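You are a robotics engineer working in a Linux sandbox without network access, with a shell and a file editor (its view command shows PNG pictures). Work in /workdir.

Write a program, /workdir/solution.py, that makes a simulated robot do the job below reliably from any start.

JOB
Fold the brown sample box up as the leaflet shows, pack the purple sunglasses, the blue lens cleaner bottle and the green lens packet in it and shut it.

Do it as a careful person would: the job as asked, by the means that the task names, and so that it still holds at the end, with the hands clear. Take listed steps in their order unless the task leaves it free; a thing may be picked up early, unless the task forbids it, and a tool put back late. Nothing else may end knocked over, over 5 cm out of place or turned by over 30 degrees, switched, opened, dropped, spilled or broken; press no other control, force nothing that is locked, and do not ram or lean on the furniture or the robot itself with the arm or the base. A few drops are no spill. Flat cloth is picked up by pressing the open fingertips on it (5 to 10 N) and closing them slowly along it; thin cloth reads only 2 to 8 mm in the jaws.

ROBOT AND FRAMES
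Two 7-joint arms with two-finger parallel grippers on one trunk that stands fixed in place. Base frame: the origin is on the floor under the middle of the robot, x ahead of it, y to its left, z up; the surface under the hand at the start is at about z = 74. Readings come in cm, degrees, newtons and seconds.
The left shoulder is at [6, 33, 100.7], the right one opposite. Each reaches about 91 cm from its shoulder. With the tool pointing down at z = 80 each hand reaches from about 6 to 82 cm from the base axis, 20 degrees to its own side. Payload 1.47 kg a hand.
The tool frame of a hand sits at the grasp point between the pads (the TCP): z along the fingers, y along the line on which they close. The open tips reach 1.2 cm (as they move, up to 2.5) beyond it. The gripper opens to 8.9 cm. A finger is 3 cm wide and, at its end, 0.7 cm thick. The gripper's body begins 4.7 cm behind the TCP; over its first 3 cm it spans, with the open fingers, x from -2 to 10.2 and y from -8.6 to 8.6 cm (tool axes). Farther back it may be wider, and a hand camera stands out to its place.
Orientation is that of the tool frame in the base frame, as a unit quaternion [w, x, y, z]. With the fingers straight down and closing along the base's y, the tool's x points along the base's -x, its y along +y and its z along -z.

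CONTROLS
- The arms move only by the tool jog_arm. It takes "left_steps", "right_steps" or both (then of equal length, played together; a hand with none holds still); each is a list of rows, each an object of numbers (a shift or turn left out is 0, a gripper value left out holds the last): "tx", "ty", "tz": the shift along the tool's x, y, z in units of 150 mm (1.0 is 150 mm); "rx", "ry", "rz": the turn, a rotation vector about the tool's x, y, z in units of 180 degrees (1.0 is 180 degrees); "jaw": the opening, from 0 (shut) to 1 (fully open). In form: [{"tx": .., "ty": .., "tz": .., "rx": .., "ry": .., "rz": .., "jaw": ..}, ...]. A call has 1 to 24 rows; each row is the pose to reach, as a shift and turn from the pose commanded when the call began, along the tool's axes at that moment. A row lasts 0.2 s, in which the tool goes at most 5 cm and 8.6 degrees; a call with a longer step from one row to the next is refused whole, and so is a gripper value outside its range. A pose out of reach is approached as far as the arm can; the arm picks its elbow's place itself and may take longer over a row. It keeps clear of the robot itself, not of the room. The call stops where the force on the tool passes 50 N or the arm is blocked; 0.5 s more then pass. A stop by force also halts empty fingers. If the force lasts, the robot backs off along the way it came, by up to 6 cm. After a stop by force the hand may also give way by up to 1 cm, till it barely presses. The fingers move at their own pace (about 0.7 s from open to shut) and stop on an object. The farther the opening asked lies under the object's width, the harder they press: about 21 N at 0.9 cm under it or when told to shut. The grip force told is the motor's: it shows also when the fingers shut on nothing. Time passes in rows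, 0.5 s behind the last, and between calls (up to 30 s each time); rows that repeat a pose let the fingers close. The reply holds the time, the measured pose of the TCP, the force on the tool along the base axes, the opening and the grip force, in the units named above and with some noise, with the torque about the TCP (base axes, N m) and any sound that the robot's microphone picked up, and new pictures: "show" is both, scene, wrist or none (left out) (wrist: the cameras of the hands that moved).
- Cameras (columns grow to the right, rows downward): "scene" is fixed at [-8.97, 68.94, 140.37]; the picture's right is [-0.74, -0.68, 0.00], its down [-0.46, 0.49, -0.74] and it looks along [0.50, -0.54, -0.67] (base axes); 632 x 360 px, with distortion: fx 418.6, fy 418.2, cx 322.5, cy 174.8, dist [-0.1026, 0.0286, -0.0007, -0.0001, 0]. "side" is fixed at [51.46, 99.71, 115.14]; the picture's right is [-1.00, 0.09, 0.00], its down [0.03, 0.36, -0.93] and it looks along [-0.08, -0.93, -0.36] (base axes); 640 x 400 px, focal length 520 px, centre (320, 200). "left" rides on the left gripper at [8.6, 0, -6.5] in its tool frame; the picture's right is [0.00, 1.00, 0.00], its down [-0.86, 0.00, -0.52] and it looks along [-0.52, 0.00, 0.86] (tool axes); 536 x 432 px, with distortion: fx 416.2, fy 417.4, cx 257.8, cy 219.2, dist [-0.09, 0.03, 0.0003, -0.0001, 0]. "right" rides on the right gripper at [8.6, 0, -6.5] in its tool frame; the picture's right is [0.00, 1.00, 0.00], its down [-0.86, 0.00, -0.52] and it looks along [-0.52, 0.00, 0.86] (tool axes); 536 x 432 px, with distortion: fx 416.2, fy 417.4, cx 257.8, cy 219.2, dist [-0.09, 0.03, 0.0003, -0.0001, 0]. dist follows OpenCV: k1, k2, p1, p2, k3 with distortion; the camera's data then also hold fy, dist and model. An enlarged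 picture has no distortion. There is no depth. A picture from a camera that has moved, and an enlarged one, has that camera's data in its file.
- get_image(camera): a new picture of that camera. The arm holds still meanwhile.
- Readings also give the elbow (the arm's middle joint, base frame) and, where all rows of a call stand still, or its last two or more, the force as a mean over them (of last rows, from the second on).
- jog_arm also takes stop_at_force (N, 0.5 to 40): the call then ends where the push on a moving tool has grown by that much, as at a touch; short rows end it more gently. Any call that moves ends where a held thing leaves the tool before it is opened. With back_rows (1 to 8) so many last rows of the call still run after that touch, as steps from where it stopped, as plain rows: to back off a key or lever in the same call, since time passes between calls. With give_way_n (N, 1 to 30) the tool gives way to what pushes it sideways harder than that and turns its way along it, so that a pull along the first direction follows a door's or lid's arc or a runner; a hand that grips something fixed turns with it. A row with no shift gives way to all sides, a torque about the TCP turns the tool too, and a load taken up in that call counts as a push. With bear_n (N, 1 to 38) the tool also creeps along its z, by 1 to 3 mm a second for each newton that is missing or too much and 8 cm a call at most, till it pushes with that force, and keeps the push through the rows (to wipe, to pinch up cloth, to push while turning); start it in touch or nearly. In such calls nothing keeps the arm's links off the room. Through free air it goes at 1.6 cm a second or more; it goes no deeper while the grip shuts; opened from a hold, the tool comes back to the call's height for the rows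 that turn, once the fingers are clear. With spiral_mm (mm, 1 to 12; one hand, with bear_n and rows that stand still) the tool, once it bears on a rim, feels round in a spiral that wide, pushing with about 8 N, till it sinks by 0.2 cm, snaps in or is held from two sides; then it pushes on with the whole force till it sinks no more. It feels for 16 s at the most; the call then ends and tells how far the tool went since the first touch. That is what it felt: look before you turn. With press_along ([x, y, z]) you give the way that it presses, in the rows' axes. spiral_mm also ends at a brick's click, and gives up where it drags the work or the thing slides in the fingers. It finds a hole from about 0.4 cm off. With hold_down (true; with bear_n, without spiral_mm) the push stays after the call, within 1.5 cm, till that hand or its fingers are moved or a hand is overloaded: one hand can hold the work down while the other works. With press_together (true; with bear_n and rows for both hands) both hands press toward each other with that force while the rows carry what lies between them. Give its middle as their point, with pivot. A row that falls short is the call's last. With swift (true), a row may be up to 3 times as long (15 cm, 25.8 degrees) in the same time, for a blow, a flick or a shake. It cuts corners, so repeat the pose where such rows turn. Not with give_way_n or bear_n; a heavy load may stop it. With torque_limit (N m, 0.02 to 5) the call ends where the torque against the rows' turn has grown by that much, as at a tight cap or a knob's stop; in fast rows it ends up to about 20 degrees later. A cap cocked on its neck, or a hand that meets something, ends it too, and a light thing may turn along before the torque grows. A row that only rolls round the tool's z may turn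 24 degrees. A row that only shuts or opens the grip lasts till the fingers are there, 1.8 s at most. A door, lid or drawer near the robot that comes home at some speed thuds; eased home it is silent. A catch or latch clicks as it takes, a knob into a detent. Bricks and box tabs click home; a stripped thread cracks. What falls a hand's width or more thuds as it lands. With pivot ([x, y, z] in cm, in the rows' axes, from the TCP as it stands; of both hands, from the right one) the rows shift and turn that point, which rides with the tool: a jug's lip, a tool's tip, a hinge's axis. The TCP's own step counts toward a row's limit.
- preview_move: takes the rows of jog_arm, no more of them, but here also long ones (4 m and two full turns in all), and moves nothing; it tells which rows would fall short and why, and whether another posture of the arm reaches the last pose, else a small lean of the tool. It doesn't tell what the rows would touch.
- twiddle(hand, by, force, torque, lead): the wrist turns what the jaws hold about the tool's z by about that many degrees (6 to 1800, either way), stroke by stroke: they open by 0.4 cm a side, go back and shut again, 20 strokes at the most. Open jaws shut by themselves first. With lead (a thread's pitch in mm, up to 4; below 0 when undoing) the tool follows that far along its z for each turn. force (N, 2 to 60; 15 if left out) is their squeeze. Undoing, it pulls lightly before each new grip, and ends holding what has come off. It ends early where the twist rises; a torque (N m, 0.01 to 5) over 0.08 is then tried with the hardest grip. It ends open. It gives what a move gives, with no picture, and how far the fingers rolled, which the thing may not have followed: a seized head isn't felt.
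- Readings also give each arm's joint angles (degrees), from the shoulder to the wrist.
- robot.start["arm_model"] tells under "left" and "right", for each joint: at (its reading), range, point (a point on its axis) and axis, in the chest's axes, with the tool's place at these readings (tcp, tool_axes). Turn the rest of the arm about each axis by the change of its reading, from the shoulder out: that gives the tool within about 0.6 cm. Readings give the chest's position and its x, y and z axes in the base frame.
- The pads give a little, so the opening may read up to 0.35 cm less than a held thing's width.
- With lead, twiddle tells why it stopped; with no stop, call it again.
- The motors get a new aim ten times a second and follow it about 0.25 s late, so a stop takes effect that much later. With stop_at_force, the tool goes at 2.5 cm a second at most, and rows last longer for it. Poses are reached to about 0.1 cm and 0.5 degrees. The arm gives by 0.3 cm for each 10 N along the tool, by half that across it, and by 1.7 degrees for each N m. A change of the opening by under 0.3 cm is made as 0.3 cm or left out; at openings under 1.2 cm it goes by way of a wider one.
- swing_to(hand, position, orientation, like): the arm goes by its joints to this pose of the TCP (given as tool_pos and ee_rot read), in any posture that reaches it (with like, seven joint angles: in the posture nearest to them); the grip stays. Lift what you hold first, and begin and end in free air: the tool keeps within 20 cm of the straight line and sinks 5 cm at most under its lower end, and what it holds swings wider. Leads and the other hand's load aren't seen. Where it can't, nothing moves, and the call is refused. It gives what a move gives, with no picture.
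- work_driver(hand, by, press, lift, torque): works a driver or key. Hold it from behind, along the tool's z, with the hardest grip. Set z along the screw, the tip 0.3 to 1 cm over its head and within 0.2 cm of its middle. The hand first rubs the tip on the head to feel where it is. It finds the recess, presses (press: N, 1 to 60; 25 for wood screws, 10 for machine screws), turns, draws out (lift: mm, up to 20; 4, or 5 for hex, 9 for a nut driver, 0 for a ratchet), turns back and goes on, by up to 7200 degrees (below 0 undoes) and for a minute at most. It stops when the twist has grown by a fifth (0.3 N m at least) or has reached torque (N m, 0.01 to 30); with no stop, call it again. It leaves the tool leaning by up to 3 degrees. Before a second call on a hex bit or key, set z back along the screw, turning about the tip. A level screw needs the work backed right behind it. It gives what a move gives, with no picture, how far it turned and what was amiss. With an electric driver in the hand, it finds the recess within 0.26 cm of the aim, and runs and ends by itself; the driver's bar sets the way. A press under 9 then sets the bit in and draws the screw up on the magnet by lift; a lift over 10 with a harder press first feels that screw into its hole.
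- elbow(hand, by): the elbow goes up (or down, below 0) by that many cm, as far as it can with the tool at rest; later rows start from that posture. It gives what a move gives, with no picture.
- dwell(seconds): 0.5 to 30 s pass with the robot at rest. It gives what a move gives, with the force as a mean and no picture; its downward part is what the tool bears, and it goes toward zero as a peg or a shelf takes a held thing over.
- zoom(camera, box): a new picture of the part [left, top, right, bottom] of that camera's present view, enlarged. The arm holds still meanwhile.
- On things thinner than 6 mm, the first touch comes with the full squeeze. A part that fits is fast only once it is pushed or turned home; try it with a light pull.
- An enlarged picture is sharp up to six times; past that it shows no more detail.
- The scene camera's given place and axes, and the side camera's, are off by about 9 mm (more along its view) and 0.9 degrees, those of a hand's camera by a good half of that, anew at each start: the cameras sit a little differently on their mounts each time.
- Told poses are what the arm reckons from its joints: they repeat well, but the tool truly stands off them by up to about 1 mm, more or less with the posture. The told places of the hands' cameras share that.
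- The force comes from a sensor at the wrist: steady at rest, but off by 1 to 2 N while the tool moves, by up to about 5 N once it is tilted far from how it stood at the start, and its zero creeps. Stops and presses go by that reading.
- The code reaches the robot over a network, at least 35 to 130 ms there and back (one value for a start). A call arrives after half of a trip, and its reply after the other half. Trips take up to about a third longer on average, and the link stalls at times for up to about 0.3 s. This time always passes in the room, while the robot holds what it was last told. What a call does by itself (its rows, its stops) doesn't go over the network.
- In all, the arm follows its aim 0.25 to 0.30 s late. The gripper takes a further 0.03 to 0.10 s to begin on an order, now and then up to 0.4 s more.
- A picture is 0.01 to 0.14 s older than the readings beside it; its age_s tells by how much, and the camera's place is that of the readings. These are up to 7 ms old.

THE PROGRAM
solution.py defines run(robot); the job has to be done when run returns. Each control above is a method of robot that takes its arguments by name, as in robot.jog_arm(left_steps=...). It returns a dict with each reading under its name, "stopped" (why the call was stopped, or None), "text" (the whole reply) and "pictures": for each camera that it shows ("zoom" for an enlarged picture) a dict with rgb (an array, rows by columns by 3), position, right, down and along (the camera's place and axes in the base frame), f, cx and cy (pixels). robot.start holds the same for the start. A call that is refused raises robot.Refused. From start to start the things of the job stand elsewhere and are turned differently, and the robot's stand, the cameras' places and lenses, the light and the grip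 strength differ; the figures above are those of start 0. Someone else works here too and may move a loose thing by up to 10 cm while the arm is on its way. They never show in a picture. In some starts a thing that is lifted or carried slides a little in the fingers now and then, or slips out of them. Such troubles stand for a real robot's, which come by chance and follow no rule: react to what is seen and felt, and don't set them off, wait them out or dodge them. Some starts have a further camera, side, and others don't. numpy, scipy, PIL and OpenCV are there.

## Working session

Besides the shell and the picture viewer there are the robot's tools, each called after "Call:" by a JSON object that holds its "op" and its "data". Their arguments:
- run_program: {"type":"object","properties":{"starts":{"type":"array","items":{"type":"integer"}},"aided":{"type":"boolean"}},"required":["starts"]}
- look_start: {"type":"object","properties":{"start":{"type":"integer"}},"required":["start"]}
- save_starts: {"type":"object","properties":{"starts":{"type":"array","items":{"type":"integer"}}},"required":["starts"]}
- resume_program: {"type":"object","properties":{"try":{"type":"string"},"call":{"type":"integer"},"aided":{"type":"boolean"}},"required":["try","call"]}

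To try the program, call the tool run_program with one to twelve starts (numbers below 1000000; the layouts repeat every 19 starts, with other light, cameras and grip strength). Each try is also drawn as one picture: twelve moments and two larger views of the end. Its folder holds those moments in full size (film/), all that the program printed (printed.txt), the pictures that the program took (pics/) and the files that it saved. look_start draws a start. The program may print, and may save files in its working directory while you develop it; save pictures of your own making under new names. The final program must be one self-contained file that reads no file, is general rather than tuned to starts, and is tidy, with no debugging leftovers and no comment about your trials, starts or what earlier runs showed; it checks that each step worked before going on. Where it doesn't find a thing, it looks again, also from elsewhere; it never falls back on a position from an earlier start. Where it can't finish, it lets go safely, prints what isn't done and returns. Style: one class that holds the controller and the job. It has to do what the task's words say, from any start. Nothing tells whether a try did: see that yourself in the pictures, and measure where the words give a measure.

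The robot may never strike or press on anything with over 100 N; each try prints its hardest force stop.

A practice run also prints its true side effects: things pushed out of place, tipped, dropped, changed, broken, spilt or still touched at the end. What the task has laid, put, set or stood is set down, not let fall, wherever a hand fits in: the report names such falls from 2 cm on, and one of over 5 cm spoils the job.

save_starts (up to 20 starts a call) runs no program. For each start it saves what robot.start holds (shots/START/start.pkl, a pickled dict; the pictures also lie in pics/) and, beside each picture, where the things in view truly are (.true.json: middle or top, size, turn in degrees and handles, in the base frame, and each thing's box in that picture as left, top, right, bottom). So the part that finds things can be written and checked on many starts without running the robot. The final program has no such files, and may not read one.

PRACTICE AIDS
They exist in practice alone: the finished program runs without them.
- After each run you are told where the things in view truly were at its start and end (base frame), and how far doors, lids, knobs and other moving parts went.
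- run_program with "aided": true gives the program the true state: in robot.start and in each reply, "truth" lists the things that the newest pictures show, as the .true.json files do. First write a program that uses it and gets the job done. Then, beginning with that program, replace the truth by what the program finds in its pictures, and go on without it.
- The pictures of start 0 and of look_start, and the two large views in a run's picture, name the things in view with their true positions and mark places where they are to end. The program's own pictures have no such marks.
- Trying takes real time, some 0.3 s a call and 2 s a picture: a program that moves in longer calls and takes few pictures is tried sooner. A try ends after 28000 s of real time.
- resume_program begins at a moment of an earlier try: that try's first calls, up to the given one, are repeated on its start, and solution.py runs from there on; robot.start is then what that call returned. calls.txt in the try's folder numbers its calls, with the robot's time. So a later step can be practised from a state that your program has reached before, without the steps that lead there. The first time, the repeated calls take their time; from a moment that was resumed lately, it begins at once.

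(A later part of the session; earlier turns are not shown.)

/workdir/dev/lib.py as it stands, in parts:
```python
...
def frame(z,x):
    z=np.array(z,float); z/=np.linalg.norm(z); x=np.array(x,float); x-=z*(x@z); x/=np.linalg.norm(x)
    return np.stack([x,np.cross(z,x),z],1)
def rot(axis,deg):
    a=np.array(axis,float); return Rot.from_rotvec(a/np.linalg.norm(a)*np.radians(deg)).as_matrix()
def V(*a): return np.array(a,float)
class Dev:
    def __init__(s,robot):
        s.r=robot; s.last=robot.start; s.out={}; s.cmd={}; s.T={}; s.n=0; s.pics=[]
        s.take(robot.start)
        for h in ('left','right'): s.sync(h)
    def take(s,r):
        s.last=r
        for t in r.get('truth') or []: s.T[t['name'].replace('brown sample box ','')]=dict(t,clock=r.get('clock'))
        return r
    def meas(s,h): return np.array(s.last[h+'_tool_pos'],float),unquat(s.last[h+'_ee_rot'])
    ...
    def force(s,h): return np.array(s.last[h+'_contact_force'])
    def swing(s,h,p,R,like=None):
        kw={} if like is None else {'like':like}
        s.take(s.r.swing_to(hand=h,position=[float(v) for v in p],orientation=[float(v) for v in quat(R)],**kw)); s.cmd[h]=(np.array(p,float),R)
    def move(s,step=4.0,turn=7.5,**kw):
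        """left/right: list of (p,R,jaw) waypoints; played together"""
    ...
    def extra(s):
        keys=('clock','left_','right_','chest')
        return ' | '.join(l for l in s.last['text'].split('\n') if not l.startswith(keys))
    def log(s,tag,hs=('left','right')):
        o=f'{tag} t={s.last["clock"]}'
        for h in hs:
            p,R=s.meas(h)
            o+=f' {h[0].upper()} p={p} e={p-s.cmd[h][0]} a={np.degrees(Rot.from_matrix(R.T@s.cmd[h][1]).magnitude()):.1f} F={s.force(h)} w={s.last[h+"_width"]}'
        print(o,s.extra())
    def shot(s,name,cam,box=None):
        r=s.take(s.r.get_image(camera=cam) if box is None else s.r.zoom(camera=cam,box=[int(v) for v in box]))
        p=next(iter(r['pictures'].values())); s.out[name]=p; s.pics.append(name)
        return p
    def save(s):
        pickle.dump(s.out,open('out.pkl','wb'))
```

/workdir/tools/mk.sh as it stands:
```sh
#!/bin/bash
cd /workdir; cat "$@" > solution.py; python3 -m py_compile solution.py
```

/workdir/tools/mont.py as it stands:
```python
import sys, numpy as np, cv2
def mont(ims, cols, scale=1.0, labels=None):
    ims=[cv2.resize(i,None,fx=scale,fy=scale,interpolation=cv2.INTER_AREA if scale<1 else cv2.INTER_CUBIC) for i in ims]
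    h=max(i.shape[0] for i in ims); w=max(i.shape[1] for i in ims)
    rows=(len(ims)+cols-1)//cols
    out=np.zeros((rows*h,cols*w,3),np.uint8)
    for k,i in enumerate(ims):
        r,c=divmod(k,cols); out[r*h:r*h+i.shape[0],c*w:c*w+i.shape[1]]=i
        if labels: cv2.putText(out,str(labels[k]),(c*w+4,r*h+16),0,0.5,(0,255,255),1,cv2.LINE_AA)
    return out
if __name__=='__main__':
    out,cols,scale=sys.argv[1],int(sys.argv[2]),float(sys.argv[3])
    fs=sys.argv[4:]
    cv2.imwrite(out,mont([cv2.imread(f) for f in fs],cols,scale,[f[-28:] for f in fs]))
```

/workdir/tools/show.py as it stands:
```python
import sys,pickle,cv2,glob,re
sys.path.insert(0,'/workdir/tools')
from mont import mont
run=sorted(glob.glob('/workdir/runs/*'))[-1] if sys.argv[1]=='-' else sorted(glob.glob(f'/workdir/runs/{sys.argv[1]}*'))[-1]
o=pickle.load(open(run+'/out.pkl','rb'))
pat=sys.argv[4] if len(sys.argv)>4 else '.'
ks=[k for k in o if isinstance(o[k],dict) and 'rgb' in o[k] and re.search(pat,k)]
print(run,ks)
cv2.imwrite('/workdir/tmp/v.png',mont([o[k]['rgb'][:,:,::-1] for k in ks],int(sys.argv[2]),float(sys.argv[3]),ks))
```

```bash
cd /workdir; ls runs; sed -e 's/hardest press of base, trunk or arm so far/HP/; s/left joints allow[^|]*|//' runs/004_start0/printed.txt | cut -c1-170; python3 tools/show.py 004 5 0.7
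```

```text
002_start0
003_start0
004_start0
over t=4.3 L p=[58.03 27.97 83.99] e=[ 0.03 -0.03 -0.01] a=0.3 F=[ 0.  -0.5  0.2] w=8.88 HP: 32 N | stops so far: 1
j1 up t=6.0 L p=[57.95 27.97 77.47] e=[-0.05 -0.03 -0.03] a=0.3 F=[ 0.2 -0.3  0. ] w=8.88  HP: 32 N | stops so far: 1
j1 touch t=9.9 L p=[57.96 27.98 75.27] e=[0. 0. 0.] a=0.0 F=[-0.1  0.   0.3] w=8.88  HP: 32 N | stops so far: 1 | stopped in row 17 (left hand): the force on the tool cha
  dwell t=11.0 L p=[57.96 27.97 75.28] e=[ 0.   -0.01  0.01] a=0.0 F=[0.1 0.2 0.1] w=8.88 HP: 32 N | stops so far: 1
j0.8 up t=12.4 L p=[58.02 27.97 77.49] e=[ 0.02 -0.03 -0.01] a=0.4 F=[0.3 0.1 0.3] w=7.08  HP: 32 N | stops so far: 1
j0.8 touch t=15.6 L p=[58.06 27.98 75.94] e=[0. 0. 0.] a=0.0 F=[0.4 0.1 0.6] w=7.08  HP: 32 N | stops so far: 1 | stopped in row 13 (left hand): the force on the tool cha
  dwell t=16.7 L p=[58.07 27.97 75.94] e=[ 0.01 -0.01  0.  ] a=0.0 F=[0.1 0.  0.5] w=7.08 HP: 32 N | stops so far: 1
j0.6 up t=18.1 L p=[58.   28.06 77.46] e=[ 0.    0.06 -0.04] a=0.6 F=[ 0.3 -0.3  0. ] w=5.29  HP: 32 N | stops so far: 1
j0.6 touch t=20.8 L p=[57.97 28.03 76.32] e=[0. 0. 0.] a=0.0 F=[ 0.  -0.2  0.8] w=5.29  HP: 32 N | stops so far: 1 | stopped in row 11 (left hand): the force on the tool 
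  dwell t=21.9 L p=[57.96 28.03 76.32] e=[-0.01  0.    0.  ] a=0.0 F=[ 0.  -0.2  0.4] w=5.29 HP: 32 N | stops so far: 1
j0.4 up t=23.3 L p=[58.   27.98 77.48] e=[ 0.   -0.02 -0.02] a=0.5 F=[-0.1 -0.2  0. ] w=3.61  HP: 32 N | stops so far: 1
j0.4 touch t=25.6 L p=[58.03 28.01 76.53] e=[0. 0. 0.] a=0.0 F=[ 0.1 -0.1  0.5] w=3.61  HP: 32 N | stops so far: 1 | stopped in row 9 (left hand): the force on the tool c
  dwell t=26.7 L p=[58.03 28.01 76.53] e=[0. 0. 0.] a=0.0 F=[ 0.1 -0.1  0.6] w=3.61 HP: 32 N | stops so far: 1
j0.2 up t=28.1 L p=[57.97 27.98 77.48] e=[-0.03 -0.02 -0.02] a=0.4 F=[0.3 0.3 0. ] w=1.79  HP: 32 N | stops so far: 1
j0.2 touch t=30.4 L p=[58.02 28.01 76.61] e=[0. 0. 0.] a=0.0 F=[ 0.  -0.1  0.8] w=1.79  HP: 32 N | stops so far: 1 | stopped in row 8 (left hand): the force on the tool c
  dwell t=31.4 L p=[58.01 28.02 76.61] e=[-0.01  0.01  0.  ] a=0.0 F=[0.1 0.  0.5] w=1.79 HP: 32 N | stops so far: 1
j0.1 up t=32.9 L p=[58.01 27.97 77.49] e=[ 0.01 -0.03 -0.01] a=0.4 F=[-0.4  0.   0.3] w=0.81  HP: 32 N | stops so far: 1
j0.1 touch t=35.1 L p=[57.96 27.96 76.59] e=[0. 0. 0.] a=0.0 F=[-0.2  0.   0.6] w=0.81  HP: 32 N | stops so far: 1 | stopped in row 8 (left hand): the force on the tool c
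  dwell t=36.2 L p=[57.97 27.97 76.59] e=[0.01 0.01 0.  ] a=0.0 F=[ 0.1 -0.3  0.4] w=0.81 HP: 32 N | stops so far: 1
j0 up t=37.6 L p=[58.   28.05 77.47] e=[ 0.    0.05 -0.03] a=0.5 F=[0.  0.  0.1] w=0.0  HP: 32 N | stops so far: 1
j0 touch t=40.0 L p=[58.02 28.05 76.52] e=[0. 0. 0.] a=0.0 F=[0.4 0.  0.4] w=0.0  HP: 32 N | stops so far: 1 | stopped in row 9 (left hand): the force on the tool changed
  dwell t=41.1 L p=[58.02 28.07 76.52] e=[0.   0.02 0.  ] a=0.2 F=[0.2 0.2 0.1] w=0.0 HP: 32 N | stops so far: 1
/workdir/runs/004_start0 ['g0', 's0', 'g1', 's1', 'g2', 's2', 'g3', 's3', 'g4', 's4']
```

View /workdir/tmp/v.png

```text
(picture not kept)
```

```bash
cd /workdir; cat runs/004_start0/calls.txt | head -5
cat > dev/e2.py <<'E'
def run(robot):
    d=Dev(robot)
    D=frame([0,0,-1],[-1,0,0])
    d.swing('right',[36,-25,105],D); print(d.last['text'])
    d.move(left=(V(50,15,95),D,1)); d.log('a')
    d.move(left=(V(50,15,95),rot([0,0,1],90)@D,1)); d.log('b')
    d.swing('right',[50,-15,92],frame([0,0.857,-0.516],[0,-0.5,-0.8])); d.log('c')
    for k,(j,a) in enumerate([(1,0),(0,0),(0.25,0),(0,90)]):
        d.move(left=[(V(50,15,95),rot([0,0,1],a+90)@D,j)]*4)
        p=d.shot(f'g{k}','right',[150,232,370,432])
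        d.out[f'pose{k}']=d.meas('left')
    d.save()
E
tools/mk.sh dev/lib.py dev/e2.py
```

```text
1 1.9 s swing_to
2 4.3 s swing_to
3 6.0 s jog_arm
4 9.9 s jog_arm
5 11.0 s dwell
```

Call:
{"op": "run_program", "data": {"starts": [0]}}

```text
start 0: the program crashed; ended at 13 s after 6 calls; force stops 0; side effects: none; picture: runs/005_start0/film.png
truly, at the start (base frame, cm): brown sample box middle [40.6, 20.2, 74.1], turned 11.0 degrees; purple sunglasses middle [34.0, -14.5, 76.3], turned 34.0 degrees; brown sample box inside top [40.5, 20.3, 74.3], turned 11.0 degrees; blue lens cleaner bottle middle [34.9, -24.1, 75.6], turned 38.0 degrees; green lens packet middle [42.0, -19.4, 75.4], turned 29.0 degrees; purple sunglasses inner arm middle [33.2, -13.9, 75.2], turned to -0.0 degrees (shut 0.0, open 86.0); purple sunglasses outer arm middle [33.7, -13.6, 74.8], turned to 0.6 degrees (shut 0.0, open 86.0); goods tray middle [36.7, -18.7, 74.5], turned 34.0 degrees; brown sample box back wall middle [38.7, 29.7, 74.1], turned to -0.0 degrees (shut 90.0, open 0.0); brown sample box front wall middle [42.4, 10.7, 74.1], turned to -0.0 degrees (shut 90.0, open 0.0); brown sample box right side middle [51.8, 22.4, 74.1], turned to 0.0 degrees (shut 90.0, open 0.0); brown sample box left side middle [29.4, 18.0, 74.1], turned to 0.0 degrees (shut 90.0, open 0.0); brown sample box wall top middle [42.9, 8.1, 74.1], turned to -0.0 degrees (shut 90.0, open 0.0); brown sample box right back ear middle [49.9, 31.8, 74.1], turned to 0.0 degrees (shut 90.0, open 0.0); brown sample box right front ear middle [53.7, 12.6, 74.1], turned to -0.0 degrees (shut 90.0, open 0.0); brown sample box inner wall middle [43.4, 5.6, 74.1], turned to 0.0 degrees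 (shut 90.0, open 0.0)
truly, at the end (base frame, cm): brown sample box middle [40.6, 20.2, 74.1], turned 11.0 degrees; purple sunglasses middle [34.0, -14.5, 76.3], turned 34.0 degrees; brown sample box inside top [40.5, 20.3, 74.3], turned 11.0 degrees; blue lens cleaner bottle middle [34.9, -24.1, 75.6], turned 38.0 degrees; green lens packet middle [42.0, -19.4, 75.4], turned 29.0 degrees; brown sample box right front ear middle [53.7, 12.6, 74.1], turned to -0.0 degrees (shut 90.0, open 0.0); brown sample box right side middle [51.8, 22.4, 74.1], turned to 0.0 degrees (shut 90.0, open 0.0); goods tray middle [36.7, -18.7, 74.5], turned 34.0 degrees; brown sample box front wall middle [42.4, 10.7, 74.1], turned to -0.0 degrees (shut 90.0, open 0.0); brown sample box wall top middle [42.9, 8.1, 74.1], turned to -0.0 degrees (shut 90.0, open 0.0); brown sample box inner wall middle [43.4, 5.6, 74.1], turned to 0.0 degrees (shut 90.0, open 0.0); purple sunglasses outer arm middle [33.7, -13.6, 74.8], turned to 0.6 degrees (shut 0.0, open 86.0); purple sunglasses inner arm middle [33.2, -13.9, 75.2], turned to -0.0 degrees (shut 0.0, open 86.0); brown sample box right back ear middle [49.9, 31.8, 74.1], turned to 0.0 degrees (shut 90.0, open 0.0); brown sample box back wall middle [38.7, 29.7, 74.1], turned to -0.0 degrees (shut 90.0, open 0.0); brown sample box left front ear middle [31.3, 8.2, 74.1], turned to -0.0 degrees (shut 90.0, open 0.0)
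truly, parts that move: purple sunglasses inner arm turns from 0 (shut) to 86 (open) degrees: -0 at the start, -0 to -0 on the way, -0 at the end; purple sunglasses outer arm turns from 0 (shut) to 86 (open) degrees: 0.6 at the start, 0.6 to 0.6 on the way, 0.6 at the end; brown sample box back wall turns from 90 (shut) to 0 (open) degrees: -0 at the start, -0 to -0 on the way, -0 at the end; brown sample box front wall turns from 90 (shut) to 0 (open) degrees: -0 at the start, -0 to -0 on the way, -0 at the end; brown sample box right side turns from 90 (shut) to 0 (open) degrees: 0 at the start, 0 to 0 on the way, 0 at the end; brown sample box left side turns from 90 (shut) to 0 (open) degrees: 0 at the start, 0 to 0 on the way, 0 at the end; brown sample box wall top turns from 90 (shut) to 0 (open) degrees: -0 at the start, -0 to -0 on the way, -0 at the end; brown sample box right back ear turns from 90 (shut) to 0 (open) degrees: 0 at the start, 0 to 0 on the way, 0 at the end
clock: 1.9
left_tool_pos: [41.49, 20.39, 108.44]
left_ee_rot: [0.002, 0.0, 1.0, -0.001]
left_contact_force: [0.3, 0.2, 0.3]
left_wrist_torque: [-0.03, 0.04, 0.0]
left_width: 8.88
left_grasp_force: 0.1
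left_joint angles: [37.6, -20.6, -14.7, 117.5, -5.1, 82.3, -155.5]
left_elbow: [2.41, 37.4, 129.89]
right_tool_pos: [36.69, -18.75, 106.88]
right_ee_rot: [-0.003, 0.0, 1.0, -0.003]
right_contact_force: [0.2, 0.1, 0.0]
right_wrist_torque: [-0.01, 0.02, -0.01]
right_width: 8.88
right_grasp_force: 0.0
right_joint angles: [50.9, -29.1, -19.8, 125.6, -9.7, 82.6, -145.2]
right_elbow: [1.1, -41.8, 128.7]
the right forearm leant on something, up to 79 N
chest position: [0.01, 0.02, 100.69]
chest axes: [[1.0, 0.0, 0.0], [0.0, 1.0, 0.0], [0.0, 0.0, 1.0]]
hardest press of base, trunk or arm so far: 32 N
stops so far: 1
stopped (right hand): the arm was blocked (forearm on something outside); the commanded pose is now the measured one
a t=3.6 L p=[49.92 15.   94.96] e=[-0.08  0.   -0.04] a=0.0 F=[ 0.2  0.1 -0.2] w=8.88 R p=[ 36.68 -18.77 106.89] e=[0.68 6.23 1.89] a=0.4 F=[0.3 0.1 0.2] w=8.88 left joints allow a turn about the tool's z of: [10.0, -330.0] | hardest press of base, trunk or arm so far: 32 N | stops so far: 1
b t=6.6 L p=[50.   15.01 95.04] e=[0.   0.01 0.04] a=0.3 F=[ 0.  -0.3  0.2] w=8.88 R p=[ 36.67 -18.76 106.88] e=[0.67 6.24 1.88] a=0.4 F=[0.2 0.2 0.2] w=8.88 left joints allow a turn about the tool's z of: [100.0, -240.0] | hardest press of base, trunk or arm so far: 32 N | stops so far: 1
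c t=11.2 L p=[49.99 14.99 95.05] e=[-0.01 -0.01  0.05] a=0.3 F=[0.2 0.3 0.5] w=8.88 R p=[ 50.04 -15.1   91.97] e=[ 0.04 -0.1  -0.03] a=0.3 F=[-0.1  0.6 -0.3] w=8.88 hardest press of base, trunk or arm so far: 32 N | stops so far: 1
Traceback (most recent call last):
  File "solution.py", line 89, in run
    d.out[f'pose{k}']=d.meas('left')
                      ~~~~~~^^^^^^^^
  File "solution.py", line 23, in meas
    def meas(s,h): return np.array(s.last[h+'_tool_pos'],float),unquat(s.last[h+'_ee_rot'])
                                   ~~~~~~^^^^^^^^^^^^^^^
KeyError: 'left_tool_pos'
```

```bash
cd /workdir; python3 - <<'E'
import pickle,cv2,json,sys,numpy as np
sys.path.insert(0,'tools')
from mont import mont
ims=[]
for i in range(19):
    s=pickle.load(open(f'shots/{i}/start.pkl','rb'))
    print(i,s['right_joint angles'],s['right_elbow'],'|',s['left_joint angles'],s['left_elbow'])
    if i in (0,2,4,9,11,18): ims.append(s['pictures']['side']['rgb'][:,:,::-1])
ims.append(cv2.imread('runs/005_start0/film/03_'+[f for f in __import__('os').listdir('runs/005_start0/film') if f.startswith('03_')][0][3:]))
print([i.shape for i in ims])
cv2.imwrite('tmp/a.png',mont(ims,4,0.7))
E
```

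```text
0 [60.0, -26.1, -22.2, 121.6, -9.6, 82.9, -139.1] [3.5, -41.41, 129.19] | [37.6, -20.6, -14.7, 117.5, -5.2, 82.2, -155.7] [2.41, 37.4, 129.89]
1 [7.0, 4.9, 21.9, 105.9, -2.0, 69.6, -150.4] [13.09, -30.1, 129.52] | [82.4, -44.4, -45.5, 122.7, -30.1, 91.4, -134.5] [7.28, 51.2, 124.21]
2 [30.2, -5.4, -0.3, 113.9, 0.0, 71.5, -150.1] [8.11, -31.8, 130.39] | [58.0, -20.5, -30.1, 116.0, -10.2, 81.9, -149.1] [5.1, 39.49, 129.7]
3 [54.6, -10.1, -25.2, 116.6, -4.5, 72.6, -148.9] [7.61, -34.7, 130.4] | [98.6, -41.1, -55.0, 116.2, -32.6, 90.3, -128.4] [12.78, 49.11, 124.81]
4 [66.3, -24.5, -54.2, 117.3, -20.1, 78.4, -161.1] [6.1, -43.29, 128.59] | [53.8, -19.6, -15.9, 117.2, -5.3, 81.7, -140.4] [4.19, 37.88, 130.0]
5 [50.6, -16.3, -12.2, 117.3, -3.5, 78.7, -140.5] [4.81, -36.2, 130.29] | [52.3, -21.2, -37.0, 129.9, -13.6, 67.8, -157.6] [4.41, 40.21, 129.51]
6 [82.8, -23.0, -49.5, 118.2, -17.6, 77.7, -140.5] [8.89, -41.7, 129.0] | [5.4, 3.9, 12.3, 109.6, -0.9, 66.7, -162.0] [12.9, 31.23, 129.6]
7 [96.7, -34.1, -64.4, 120.6, -31.2, 77.7, -135.9] [12.41, -46.9, 126.18] | [38.9, -18.4, -15.3, 123.2, -5.0, 74.7, -154.4] [3.39, 36.9, 130.11]
8 [45.8, -15.3, -19.2, 115.5, -5.1, 79.0, -151.8] [5.21, -36.3, 130.31] | [84.5, -29.1, -48.3, 114.2, -21.4, 86.4, -138.5] [8.8, 44.51, 127.99]
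9 [-33.8, 21.8, 51.3, 93.3, -17.6, 73.4, -159.4] [19.89, -37.3, 126.7] | [53.3, -23.9, -27.4, 118.2, -10.9, 83.4, -150.8] [3.41, 40.59, 129.41]
10 [41.4, -7.7, -13.3, 123.1, -2.0, 64.4, -150.9] [7.71, -33.1, 130.41] | [61.4, -23.9, -35.0, 126.0, -14.1, 74.4, -147.3] [4.9, 41.41, 129.21]
11 [53.6, -13.9, -26.4, 123.3, -6.6, 69.3, -149.8] [6.4, -36.4, 130.29] | [37.7, -18.2, -13.8, 118.1, -4.3, 79.6, -154.7] [3.39, 36.59, 130.1]
12 [61.3, -21.8, -32.6, 115.7, -11.8, 83.1, -148.0] [5.2, -40.3, 129.52] | [-28.2, 22.1, 46.8, 94.8, -16.9, 70.5, -157.7] [20.41, 36.4, 126.51]
13 [56.3, -10.9, -26.4, 111.4, -4.9, 78.6, -148.7] [7.39, -35.11, 130.39] | [102.4, -40.9, -84.6, 104.3, -41.1, 82.7, -154.0] [15.1, 50.19, 123.19]
14 [35.4, -17.4, -12.2, 124.8, -3.8, 72.3, -155.1] [3.51, -36.09, 130.18] | [30.5, -6.4, -17.8, 119.9, -2.1, 66.1, -166.3] [8.31, 33.51, 130.4]
15 [60.4, -24.0, -32.8, 119.9, -12.9, 80.7, -148.0] [4.59, -41.22, 129.29] | [40.0, -10.1, -12.7, 120.8, -2.4, 69.0, -151.5] [6.7, 33.9, 130.39]
16 [42.5, -7.3, -13.1, 114.7, -1.7, 72.5, -149.9] [7.81, -33.01, 130.4] | [86.0, -32.3, -64.0, 123.7, -30.1, 74.0, -144.9] [9.8, 47.01, 126.7]
17 [75.3, -16.4, -55.3, 122.5, -14.5, 67.6, -153.1] [8.8, -39.29, 129.59] | [-67.2, 21.8, 92.3, 112.9, -23.4, 69.6, -146.1] [15.0, 40.81, 128.0]
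18 [-60.5, -23.0, 47.6, 115.1, 17.0, 81.2, 162.1] [5.29, -23.89, 128.98] | [18.6, -1.6, 7.4, 109.8, 0.2, 71.8, -154.1] [9.9, 31.0, 130.11]
[(400, 640, 3), (400, 640, 3), (400, 640, 3), (400, 640, 3), (400, 640, 3), (400, 640, 3), (400, 640, 3)]
```

View /workdir/tmp/a.png

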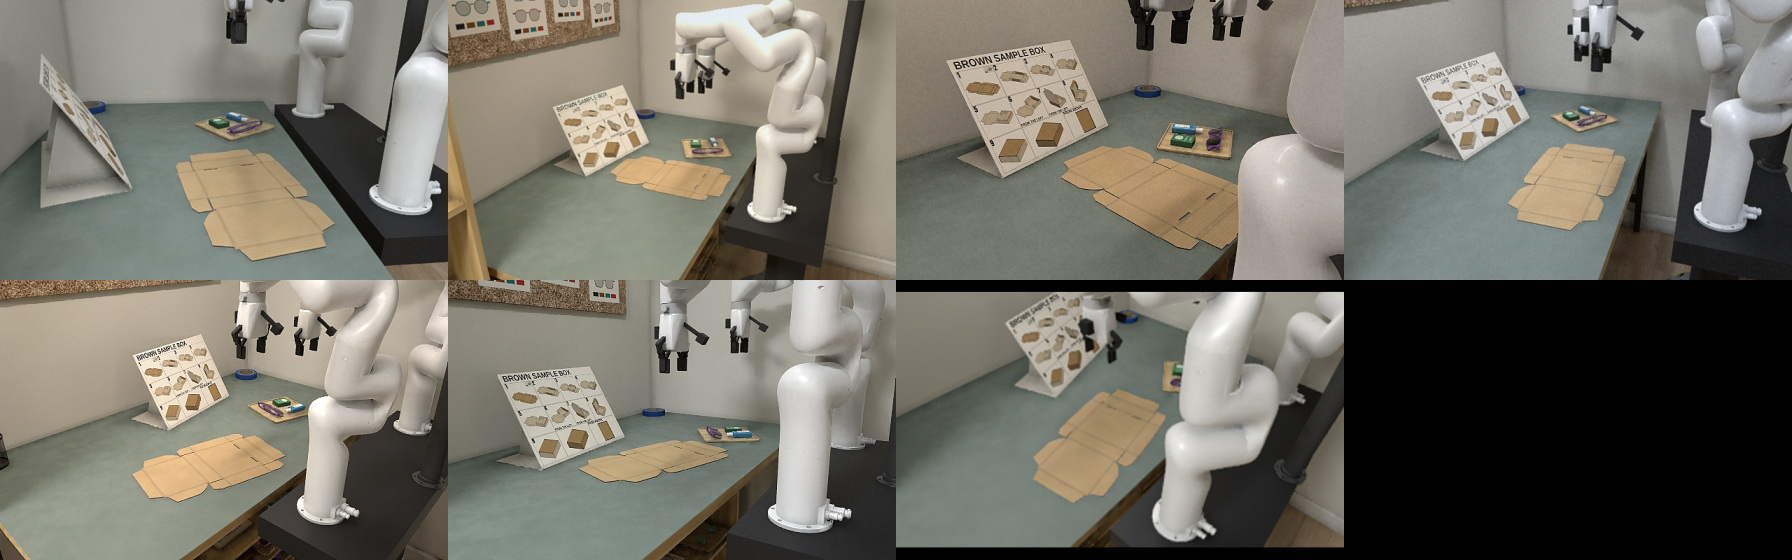

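```bash
cd /workdir; cat > tools/rect.py <<'E'
import numpy as np,cv2
def project(p,P):
    d=P-p['position']; z=d@p['along']; x=(d@p['right'])/z; y=(d@p['down'])/z
    if p.get('dist') is not None:
        k1,k2,p1,p2,k3=p['dist']; r=x*x+y*y; g=1+r*(k1+r*(k2+r*k3))
        bad=r>1.5
        x,y=x*g+2*p1*x*y+p2*(r+2*x*x),y*g+p1*(r+2*y*y)+2*p2*x*y
        x=np.where(bad,-9,x)
    x=np.where(z>0,x,-9)
    return np.stack([p['f']*x+p['cx'],p.get('fy',p['f'])*y+p['cy']],-1)
E
python3 - <<'E'
import pickle,cv2,json,sys,numpy as np
sys.path.insert(0,'tools')
from mont import mont
from rect import project
ims=[]
S=2.4
X,Y=np.meshgrid(np.arange(110,10,-1/S),np.arange(80,-80,-1/S),indexing='ij')
P=np.stack([X,Y,X*0+74],-1)
for i in range(19):
    s=pickle.load(open(f'shots/{i}/start.pkl','rb'))
    p=s['pictures']['scene']; uv=project(p,P).astype('f4')
    a=cv2.remap(p['rgb'],uv[...,0],uv[...,1],cv2.INTER_LINEAR)
    p=s['pictures']['side']; uv=project(p,P).astype('f4')
    b=cv2.remap(p['rgb'],uv[...,0],uv[...,1],cv2.INTER_LINEAR)
    g=lambda a:(a[...,1].astype(int)>a[...,0].astype(int)+2)|(a[...,0].astype(int)>a[...,2].astype(int)+45)
    m=~g(a)&g(b); a[m]=b[m]
    a=a[:,:,::-1].copy()
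    for x in range(20,110,20): cv2.line(a,(0,int((110-x)*S)),(999,int((110-x)*S)),(0,0,255),1)
    for y in range(-60,80,20): cv2.line(a,(int((80-y)*S),0),(int((80-y)*S),999),(0,0,255) if y else (255,0,0),1)
    ims.append(a)
cv2.imwrite('tmp/a.png',mont(ims,5,1,list(range(19))))
E
```

```text
(no output)
```

View /workdir/tmp/a.png

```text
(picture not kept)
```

```bash
cd /workdir
python3 - <<'E'
s=open('/workdir/dev/lib.py').read()
s=s.replace("""        s.last=r
        for t""","""        s.last={**s.last,**r}
        for t""")
s=s.replace("""if not l.startswith(keys))""","""if not l.startswith(keys) and 'joints allow' not in l).replace('the force on the tool changed by as much as was asked; the commanded pose now lies on the row\\'s line, as far along as the tool got','touch')""")
open('/workdir/dev/lib.py','w').write(s)
E
cat > dev/e2.py <<'E'
def run(robot):
    d=Dev(robot)
    D=frame([0,0,-1],[-1,0,0])
    d.move(left=(V(50,15,95),rot([0,0,1],90)@D,1)); d.log('b')
    d.swing('right',[50,-8,92],frame([0,0.857,-0.516],[0,-0.5,-0.8]),like=[30,0,0,100,0,80,-150]); d.log('c'); print(d.last['right_joint angles'])
    for k,(j,a) in enumerate([(1,0),(0,0),(0.25,0),(0,90)]):
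        d.move(left=[(V(50,15,95),rot([0,0,1],a+90)@D,j)]*4)
        p=d.shot(f'g{k}','right',[130,190,390,432])
        d.out[f'pose{k}']=d.meas('left')
    d.save()
E
tools/mk.sh dev/lib.py dev/e2.py
```

```text
(no output)
```

Call:
{"op": "run_program", "data": {"starts": [7]}}

```text
start 7: the program ran to its end; ended at 15 s after 10 calls; force stops 0; side effects: none; picture: runs/006_start7/film.png
truly, at the start (base frame, cm): brown sample box middle [41.4, 15.5, 74.1], turned -92.0 degrees; purple sunglasses middle [33.6, -15.5, 76.3], turned 104.0 degrees; brown sample box inside top [41.6, 15.5, 74.3], turned -92.0 degrees; blue lens cleaner bottle middle [42.9, -17.9, 75.6], turned 108.0 degrees; green lens packet middle [40.9, -9.7, 75.4], turned 99.0 degrees; goods tray middle [38.4, -14.4, 74.5], turned 104.0 degrees; brown sample box left side middle [41.7, 26.9, 74.1], turned to 0.0 degrees (shut 90.0, open 0.0); brown sample box back wall middle [51.1, 15.3, 74.1], turned to -0.0 degrees (shut 90.0, open 0.0); brown sample box front wall middle [31.7, 15.8, 74.1], turned to -0.0 degrees (shut 90.0, open 0.0); brown sample box left back ear middle [51.3, 26.6, 74.1], turned to 0.0 degrees (shut 90.0, open 0.0); brown sample box left front ear middle [31.8, 27.2, 74.1], turned to -0.0 degrees (shut 90.0, open 0.0); brown sample box wall top middle [29.1, 15.9, 74.1], turned to -0.0 degrees (shut 90.0, open 0.0); brown sample box right side middle [41.1, 4.1, 74.1], turned to 0.0 degrees (shut 90.0, open 0.0); brown sample box inner wall middle [26.6, 16.0, 74.1], turned to 0.0 degrees (shut 90.0, open 0.0); brown sample box right back ear middle [50.7, 3.9, 74.1], turned to 0.0 degrees (shut 90.0, open 0.0); brown sample box right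 front ear middle [31.1, 4.4, 74.1], turned to -0.0 degrees (shut 90.0, open 0.0)
truly, at the end (base frame, cm): brown sample box middle [41.4, 15.5, 74.1], turned -92.0 degrees; brown sample box inside top [41.6, 15.5, 74.3], turned -92.0 degrees; blue lens cleaner bottle middle [42.9, -17.9, 75.6], turned 108.0 degrees; green lens packet middle [40.9, -9.7, 75.4], turned 99.0 degrees; brown sample box back wall middle [51.1, 15.3, 74.1], turned to -0.0 degrees (shut 90.0, open 0.0); brown sample box right back ear middle [50.7, 3.9, 74.1], turned to 0.0 degrees (shut 90.0, open 0.0); goods tray middle [38.4, -14.4, 74.5], turned 104.0 degrees; brown sample box lid middle [60.2, 15.0, 74.1], turned to 0.0 degrees (shut 90.0, open 0.0); brown sample box right side middle [41.1, 4.1, 74.1], turned to 0.0 degrees (shut 90.0, open 0.0); brown sample box left back ear middle [51.3, 26.6, 74.1], turned to 0.0 degrees (shut 90.0, open 0.0); brown sample box right lid wing middle [60.2, 4.6, 74.1], turned to 0.0 degrees (shut 90.0, open 0.0); brown sample box left side middle [41.7, 26.9, 74.1], turned to 0.0 degrees (shut 90.0, open 0.0); brown sample box left lid wing middle [60.8, 25.4, 74.1], turned to 0.0 degrees (shut 90.0, open 0.0); brown sample box front wall middle [31.7, 15.8, 74.1], turned to -0.0 degrees (shut 90.0, open 0.0); brown sample box lid flap middle [68.9, 14.7, 74.1], turned to 0.0 degrees (shut 90.0, open 0.0); brown sample box right front ear middle [31.1, 4.4, 74.1], turned to -0.0 degrees (shut 90.0, open 0.0)
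truly, parts that move: brown sample box left side turns from 90 (shut) to 0 (open) degrees: 0 at the start, 0 to 0 on the way, 0 at the end; brown sample box back wall turns from 90 (shut) to 0 (open) degrees: -0 at the start, -0 to -0 on the way, -0 at the end; brown sample box front wall turns from 90 (shut) to 0 (open) degrees: -0 at the start, -0 to -0 on the way, -0 at the end; brown sample box left back ear turns from 90 (shut) to 0 (open) degrees: 0 at the start, 0 to 0 on the way, 0 at the end; brown sample box left front ear turns from 90 (shut) to 0 (open) degrees: -0 at the start, -0 to -0 on the way, -0 at the end; brown sample box wall top turns from 90 (shut) to 0 (open) degrees: -0 at the start, -0 to -0 on the way, -0 at the end; brown sample box right side turns from 90 (shut) to 0 (open) degrees: 0 at the start, 0 to 0 on the way, 0 at the end; brown sample box inner wall turns from 90 (shut) to 0 (open) degrees: 0 at the start, 0 to 0 on the way, 0 at the end
b t=3.0 L p=[50.01 15.01 94.99] e=[ 0.01  0.01 -0.01] a=0.2 F=[0.7 0.  0.5] w=8.89 R p=[ 45.71 -20.22 100.78] e=[0. 0. 0.] a=0.1 F=[0.1 0.2 0.3] w=8.89 
c t=6.3 L p=[49.98 15.01 94.98] e=[-0.02  0.01 -0.02] a=0.2 F=[0.3 0.  0. ] w=8.89 R p=[50.01 -8.05 91.97] e=[ 0.01 -0.05 -0.03] a=0.1 F=[0.7 1.4 0.2] w=8.89 
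[-27.1, 42.8, 37.5, 100.9, -133.2, -51.2, -121.3]
```

```bash
cd /workdir; python3 - <<'E'
import pickle,cv2,sys,numpy as np
sys.path.insert(0,'tools')
from mont import mont
from rect import project
o=pickle.load(open('runs/006_start7/out.pkl','rb'))
ims=[];S=36
for k in range(4):
    p,R=o[f'pose{k}']
    Z,U=np.meshgrid(np.arange(-13,4,1/S),np.arange(-7,7,1/S),indexing='ij')
    P=p+Z[...,None]*R[:,2]+U[...,None]*(R[:,1] if k<3 else R[:,0])+np.array([0,-1.0,0])
    uv=project(o[f'g{k}'],P).astype('f4')
    a=cv2.remap(o[f'g{k}']['rgb'],uv[...,0],uv[...,1],cv2.INTER_CUBIC)
    a=(255*(a/255)**0.5).astype('u1')[:,:,::-1].copy()
    for z in range(-13,4): cv2.line(a,(0,(z+13)*S),(999,(z+13)*S),(0,0,255) if z else (255,0,0),1)
    for u in range(-7,7): cv2.line(a,((u+7)*S,0),((u+7)*S,999),(0,0,255) if u else (255,0,0),1)
    ims.append(a)
cv2.imwrite('tmp/a.png',mont(ims,4,1))
E
```

```text
(no output)
```

View /workdir/tmp/a.png

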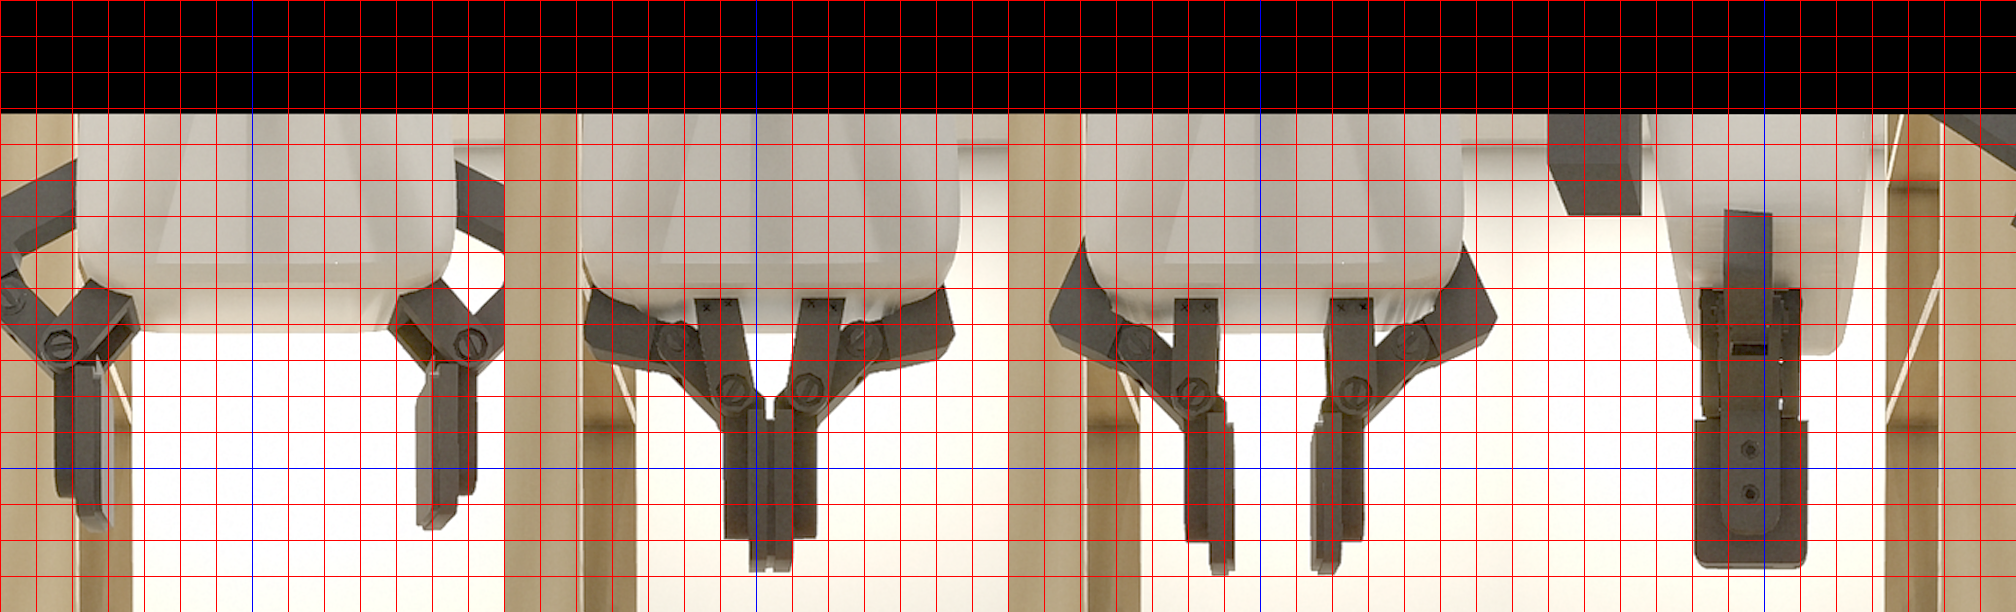

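```bash
cd /workdir
cat >> dev/lib.py <<'E'
    def box(s):
        t=s.T['brown sample box']; s.B=rot([0,0,1],t['yaw']); s.o=V(t['centre'][0],t['centre'][1],74.0)
    def W(s,*p): return s.o+s.B@V(*p)
    def pose(s,pt,R,off=(0,0,2.55),j=None):
        """box-frame point pt for the tool point off, R in the box frame"""
        R=s.B@R; return (s.W(*pt)-R@V(*off),R,j)
    def ang(s,*names):
        o=''
        for n in names:
            t=s.T.get(n); o+=f' {n}={t["now"] if t else None}'+('' if t is None or t['clock']==s.last['clock'] else '(old)')
        b=s.T['brown sample box']
        return o+f' box={b["centre"]},{b["yaw"]},{b["tilt"]}'
    def tip(s,h,off=(0,0,2.55)):
        p,R=s.meas(h); return s.B.T@(p+R@V(*off)-s.o)
    def Fb(s,h): return s.B.T@s.force(h)
E
cat > dev/e3.py <<'E'
def run(robot):
    d=Dev(robot); d.box()
    # box frame: X right, Y back. default tool: x -> -Y, y -> -X
    D=frame([0,0,-1],[0,-1,0])
    RL=rot([0,1,0],-8)@D; RR=rot([0,1,0],10)@D
    d.move(left=d.pose((-3,0,8),RL,j=0),right=d.pose((15,0,8),RR,j=0)); d.log('above')
    d.move(left=d.pose((-3,0,1),RL,j=0),right=d.pose((15,0,1),RR,j=0)); d.log('above')
    d.move(right=d.pose((15,0,-1),RR),step=0.2,stop_at_force=2); d.log('table',['right']); print(d.tip('right'))
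    d.move(left=[d.pose((-3,0,0.5),RL)]*6,bear_n=15,hold_down=True); d.log('hold',['left']); print(d.tip('left'))
    off=(0,0.6,2.55)
    z=d.tip('right',off)[2]+0.04
    d.move(right=d.pose((14.3,0,z),RR,off))
    d.move(right=d.pose((13,0,z),RR,off),step=0.1,stop_at_force=4); d.log('edge'); print(d.tip('right',off),d.ang('right side'))
    e=d.tip('right',off); r=4.53
    for a in [5,10,15,20,30,40,50,60,70]:
        t=np.radians(a)
        d.move(right=d.pose((e[0]-(r+0.1)*(1-np.cos(t))-0.03,0,e[2]+(r-0.1)*np.sin(t)),RR,off))
        print(a,d.tip('right',off),d.Fb('right'),d.Fb('left'),d.ang('right side'),d.extra())
        if a in (10,30,60): d.shot(f's{a}','side',[200,150,480,380]); print(d.ang('right side'))
    for X in [10,9.3,8.7,8.0,7.3,6.5]:
        d.move(right=d.pose((X,0,3.3),RR,off))
        print(X,d.tip('right',off),d.Fb('right'),d.Fb('left'),d.ang('right side'),d.extra())
        d.move(right=d.pose((13,0,3.3),RR,off),step=1.5)
        print('   back',d.ang('right side'))
    d.shot('end','scene')
    d.take(robot.dwell(seconds=10)); print(d.ang('right side'))
    d.take(robot.dwell(seconds=30)); print(d.ang('right side'))
    d.save()
E
tools/mk.sh dev/lib.py dev/e3.py
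```

```text
(no output)
```

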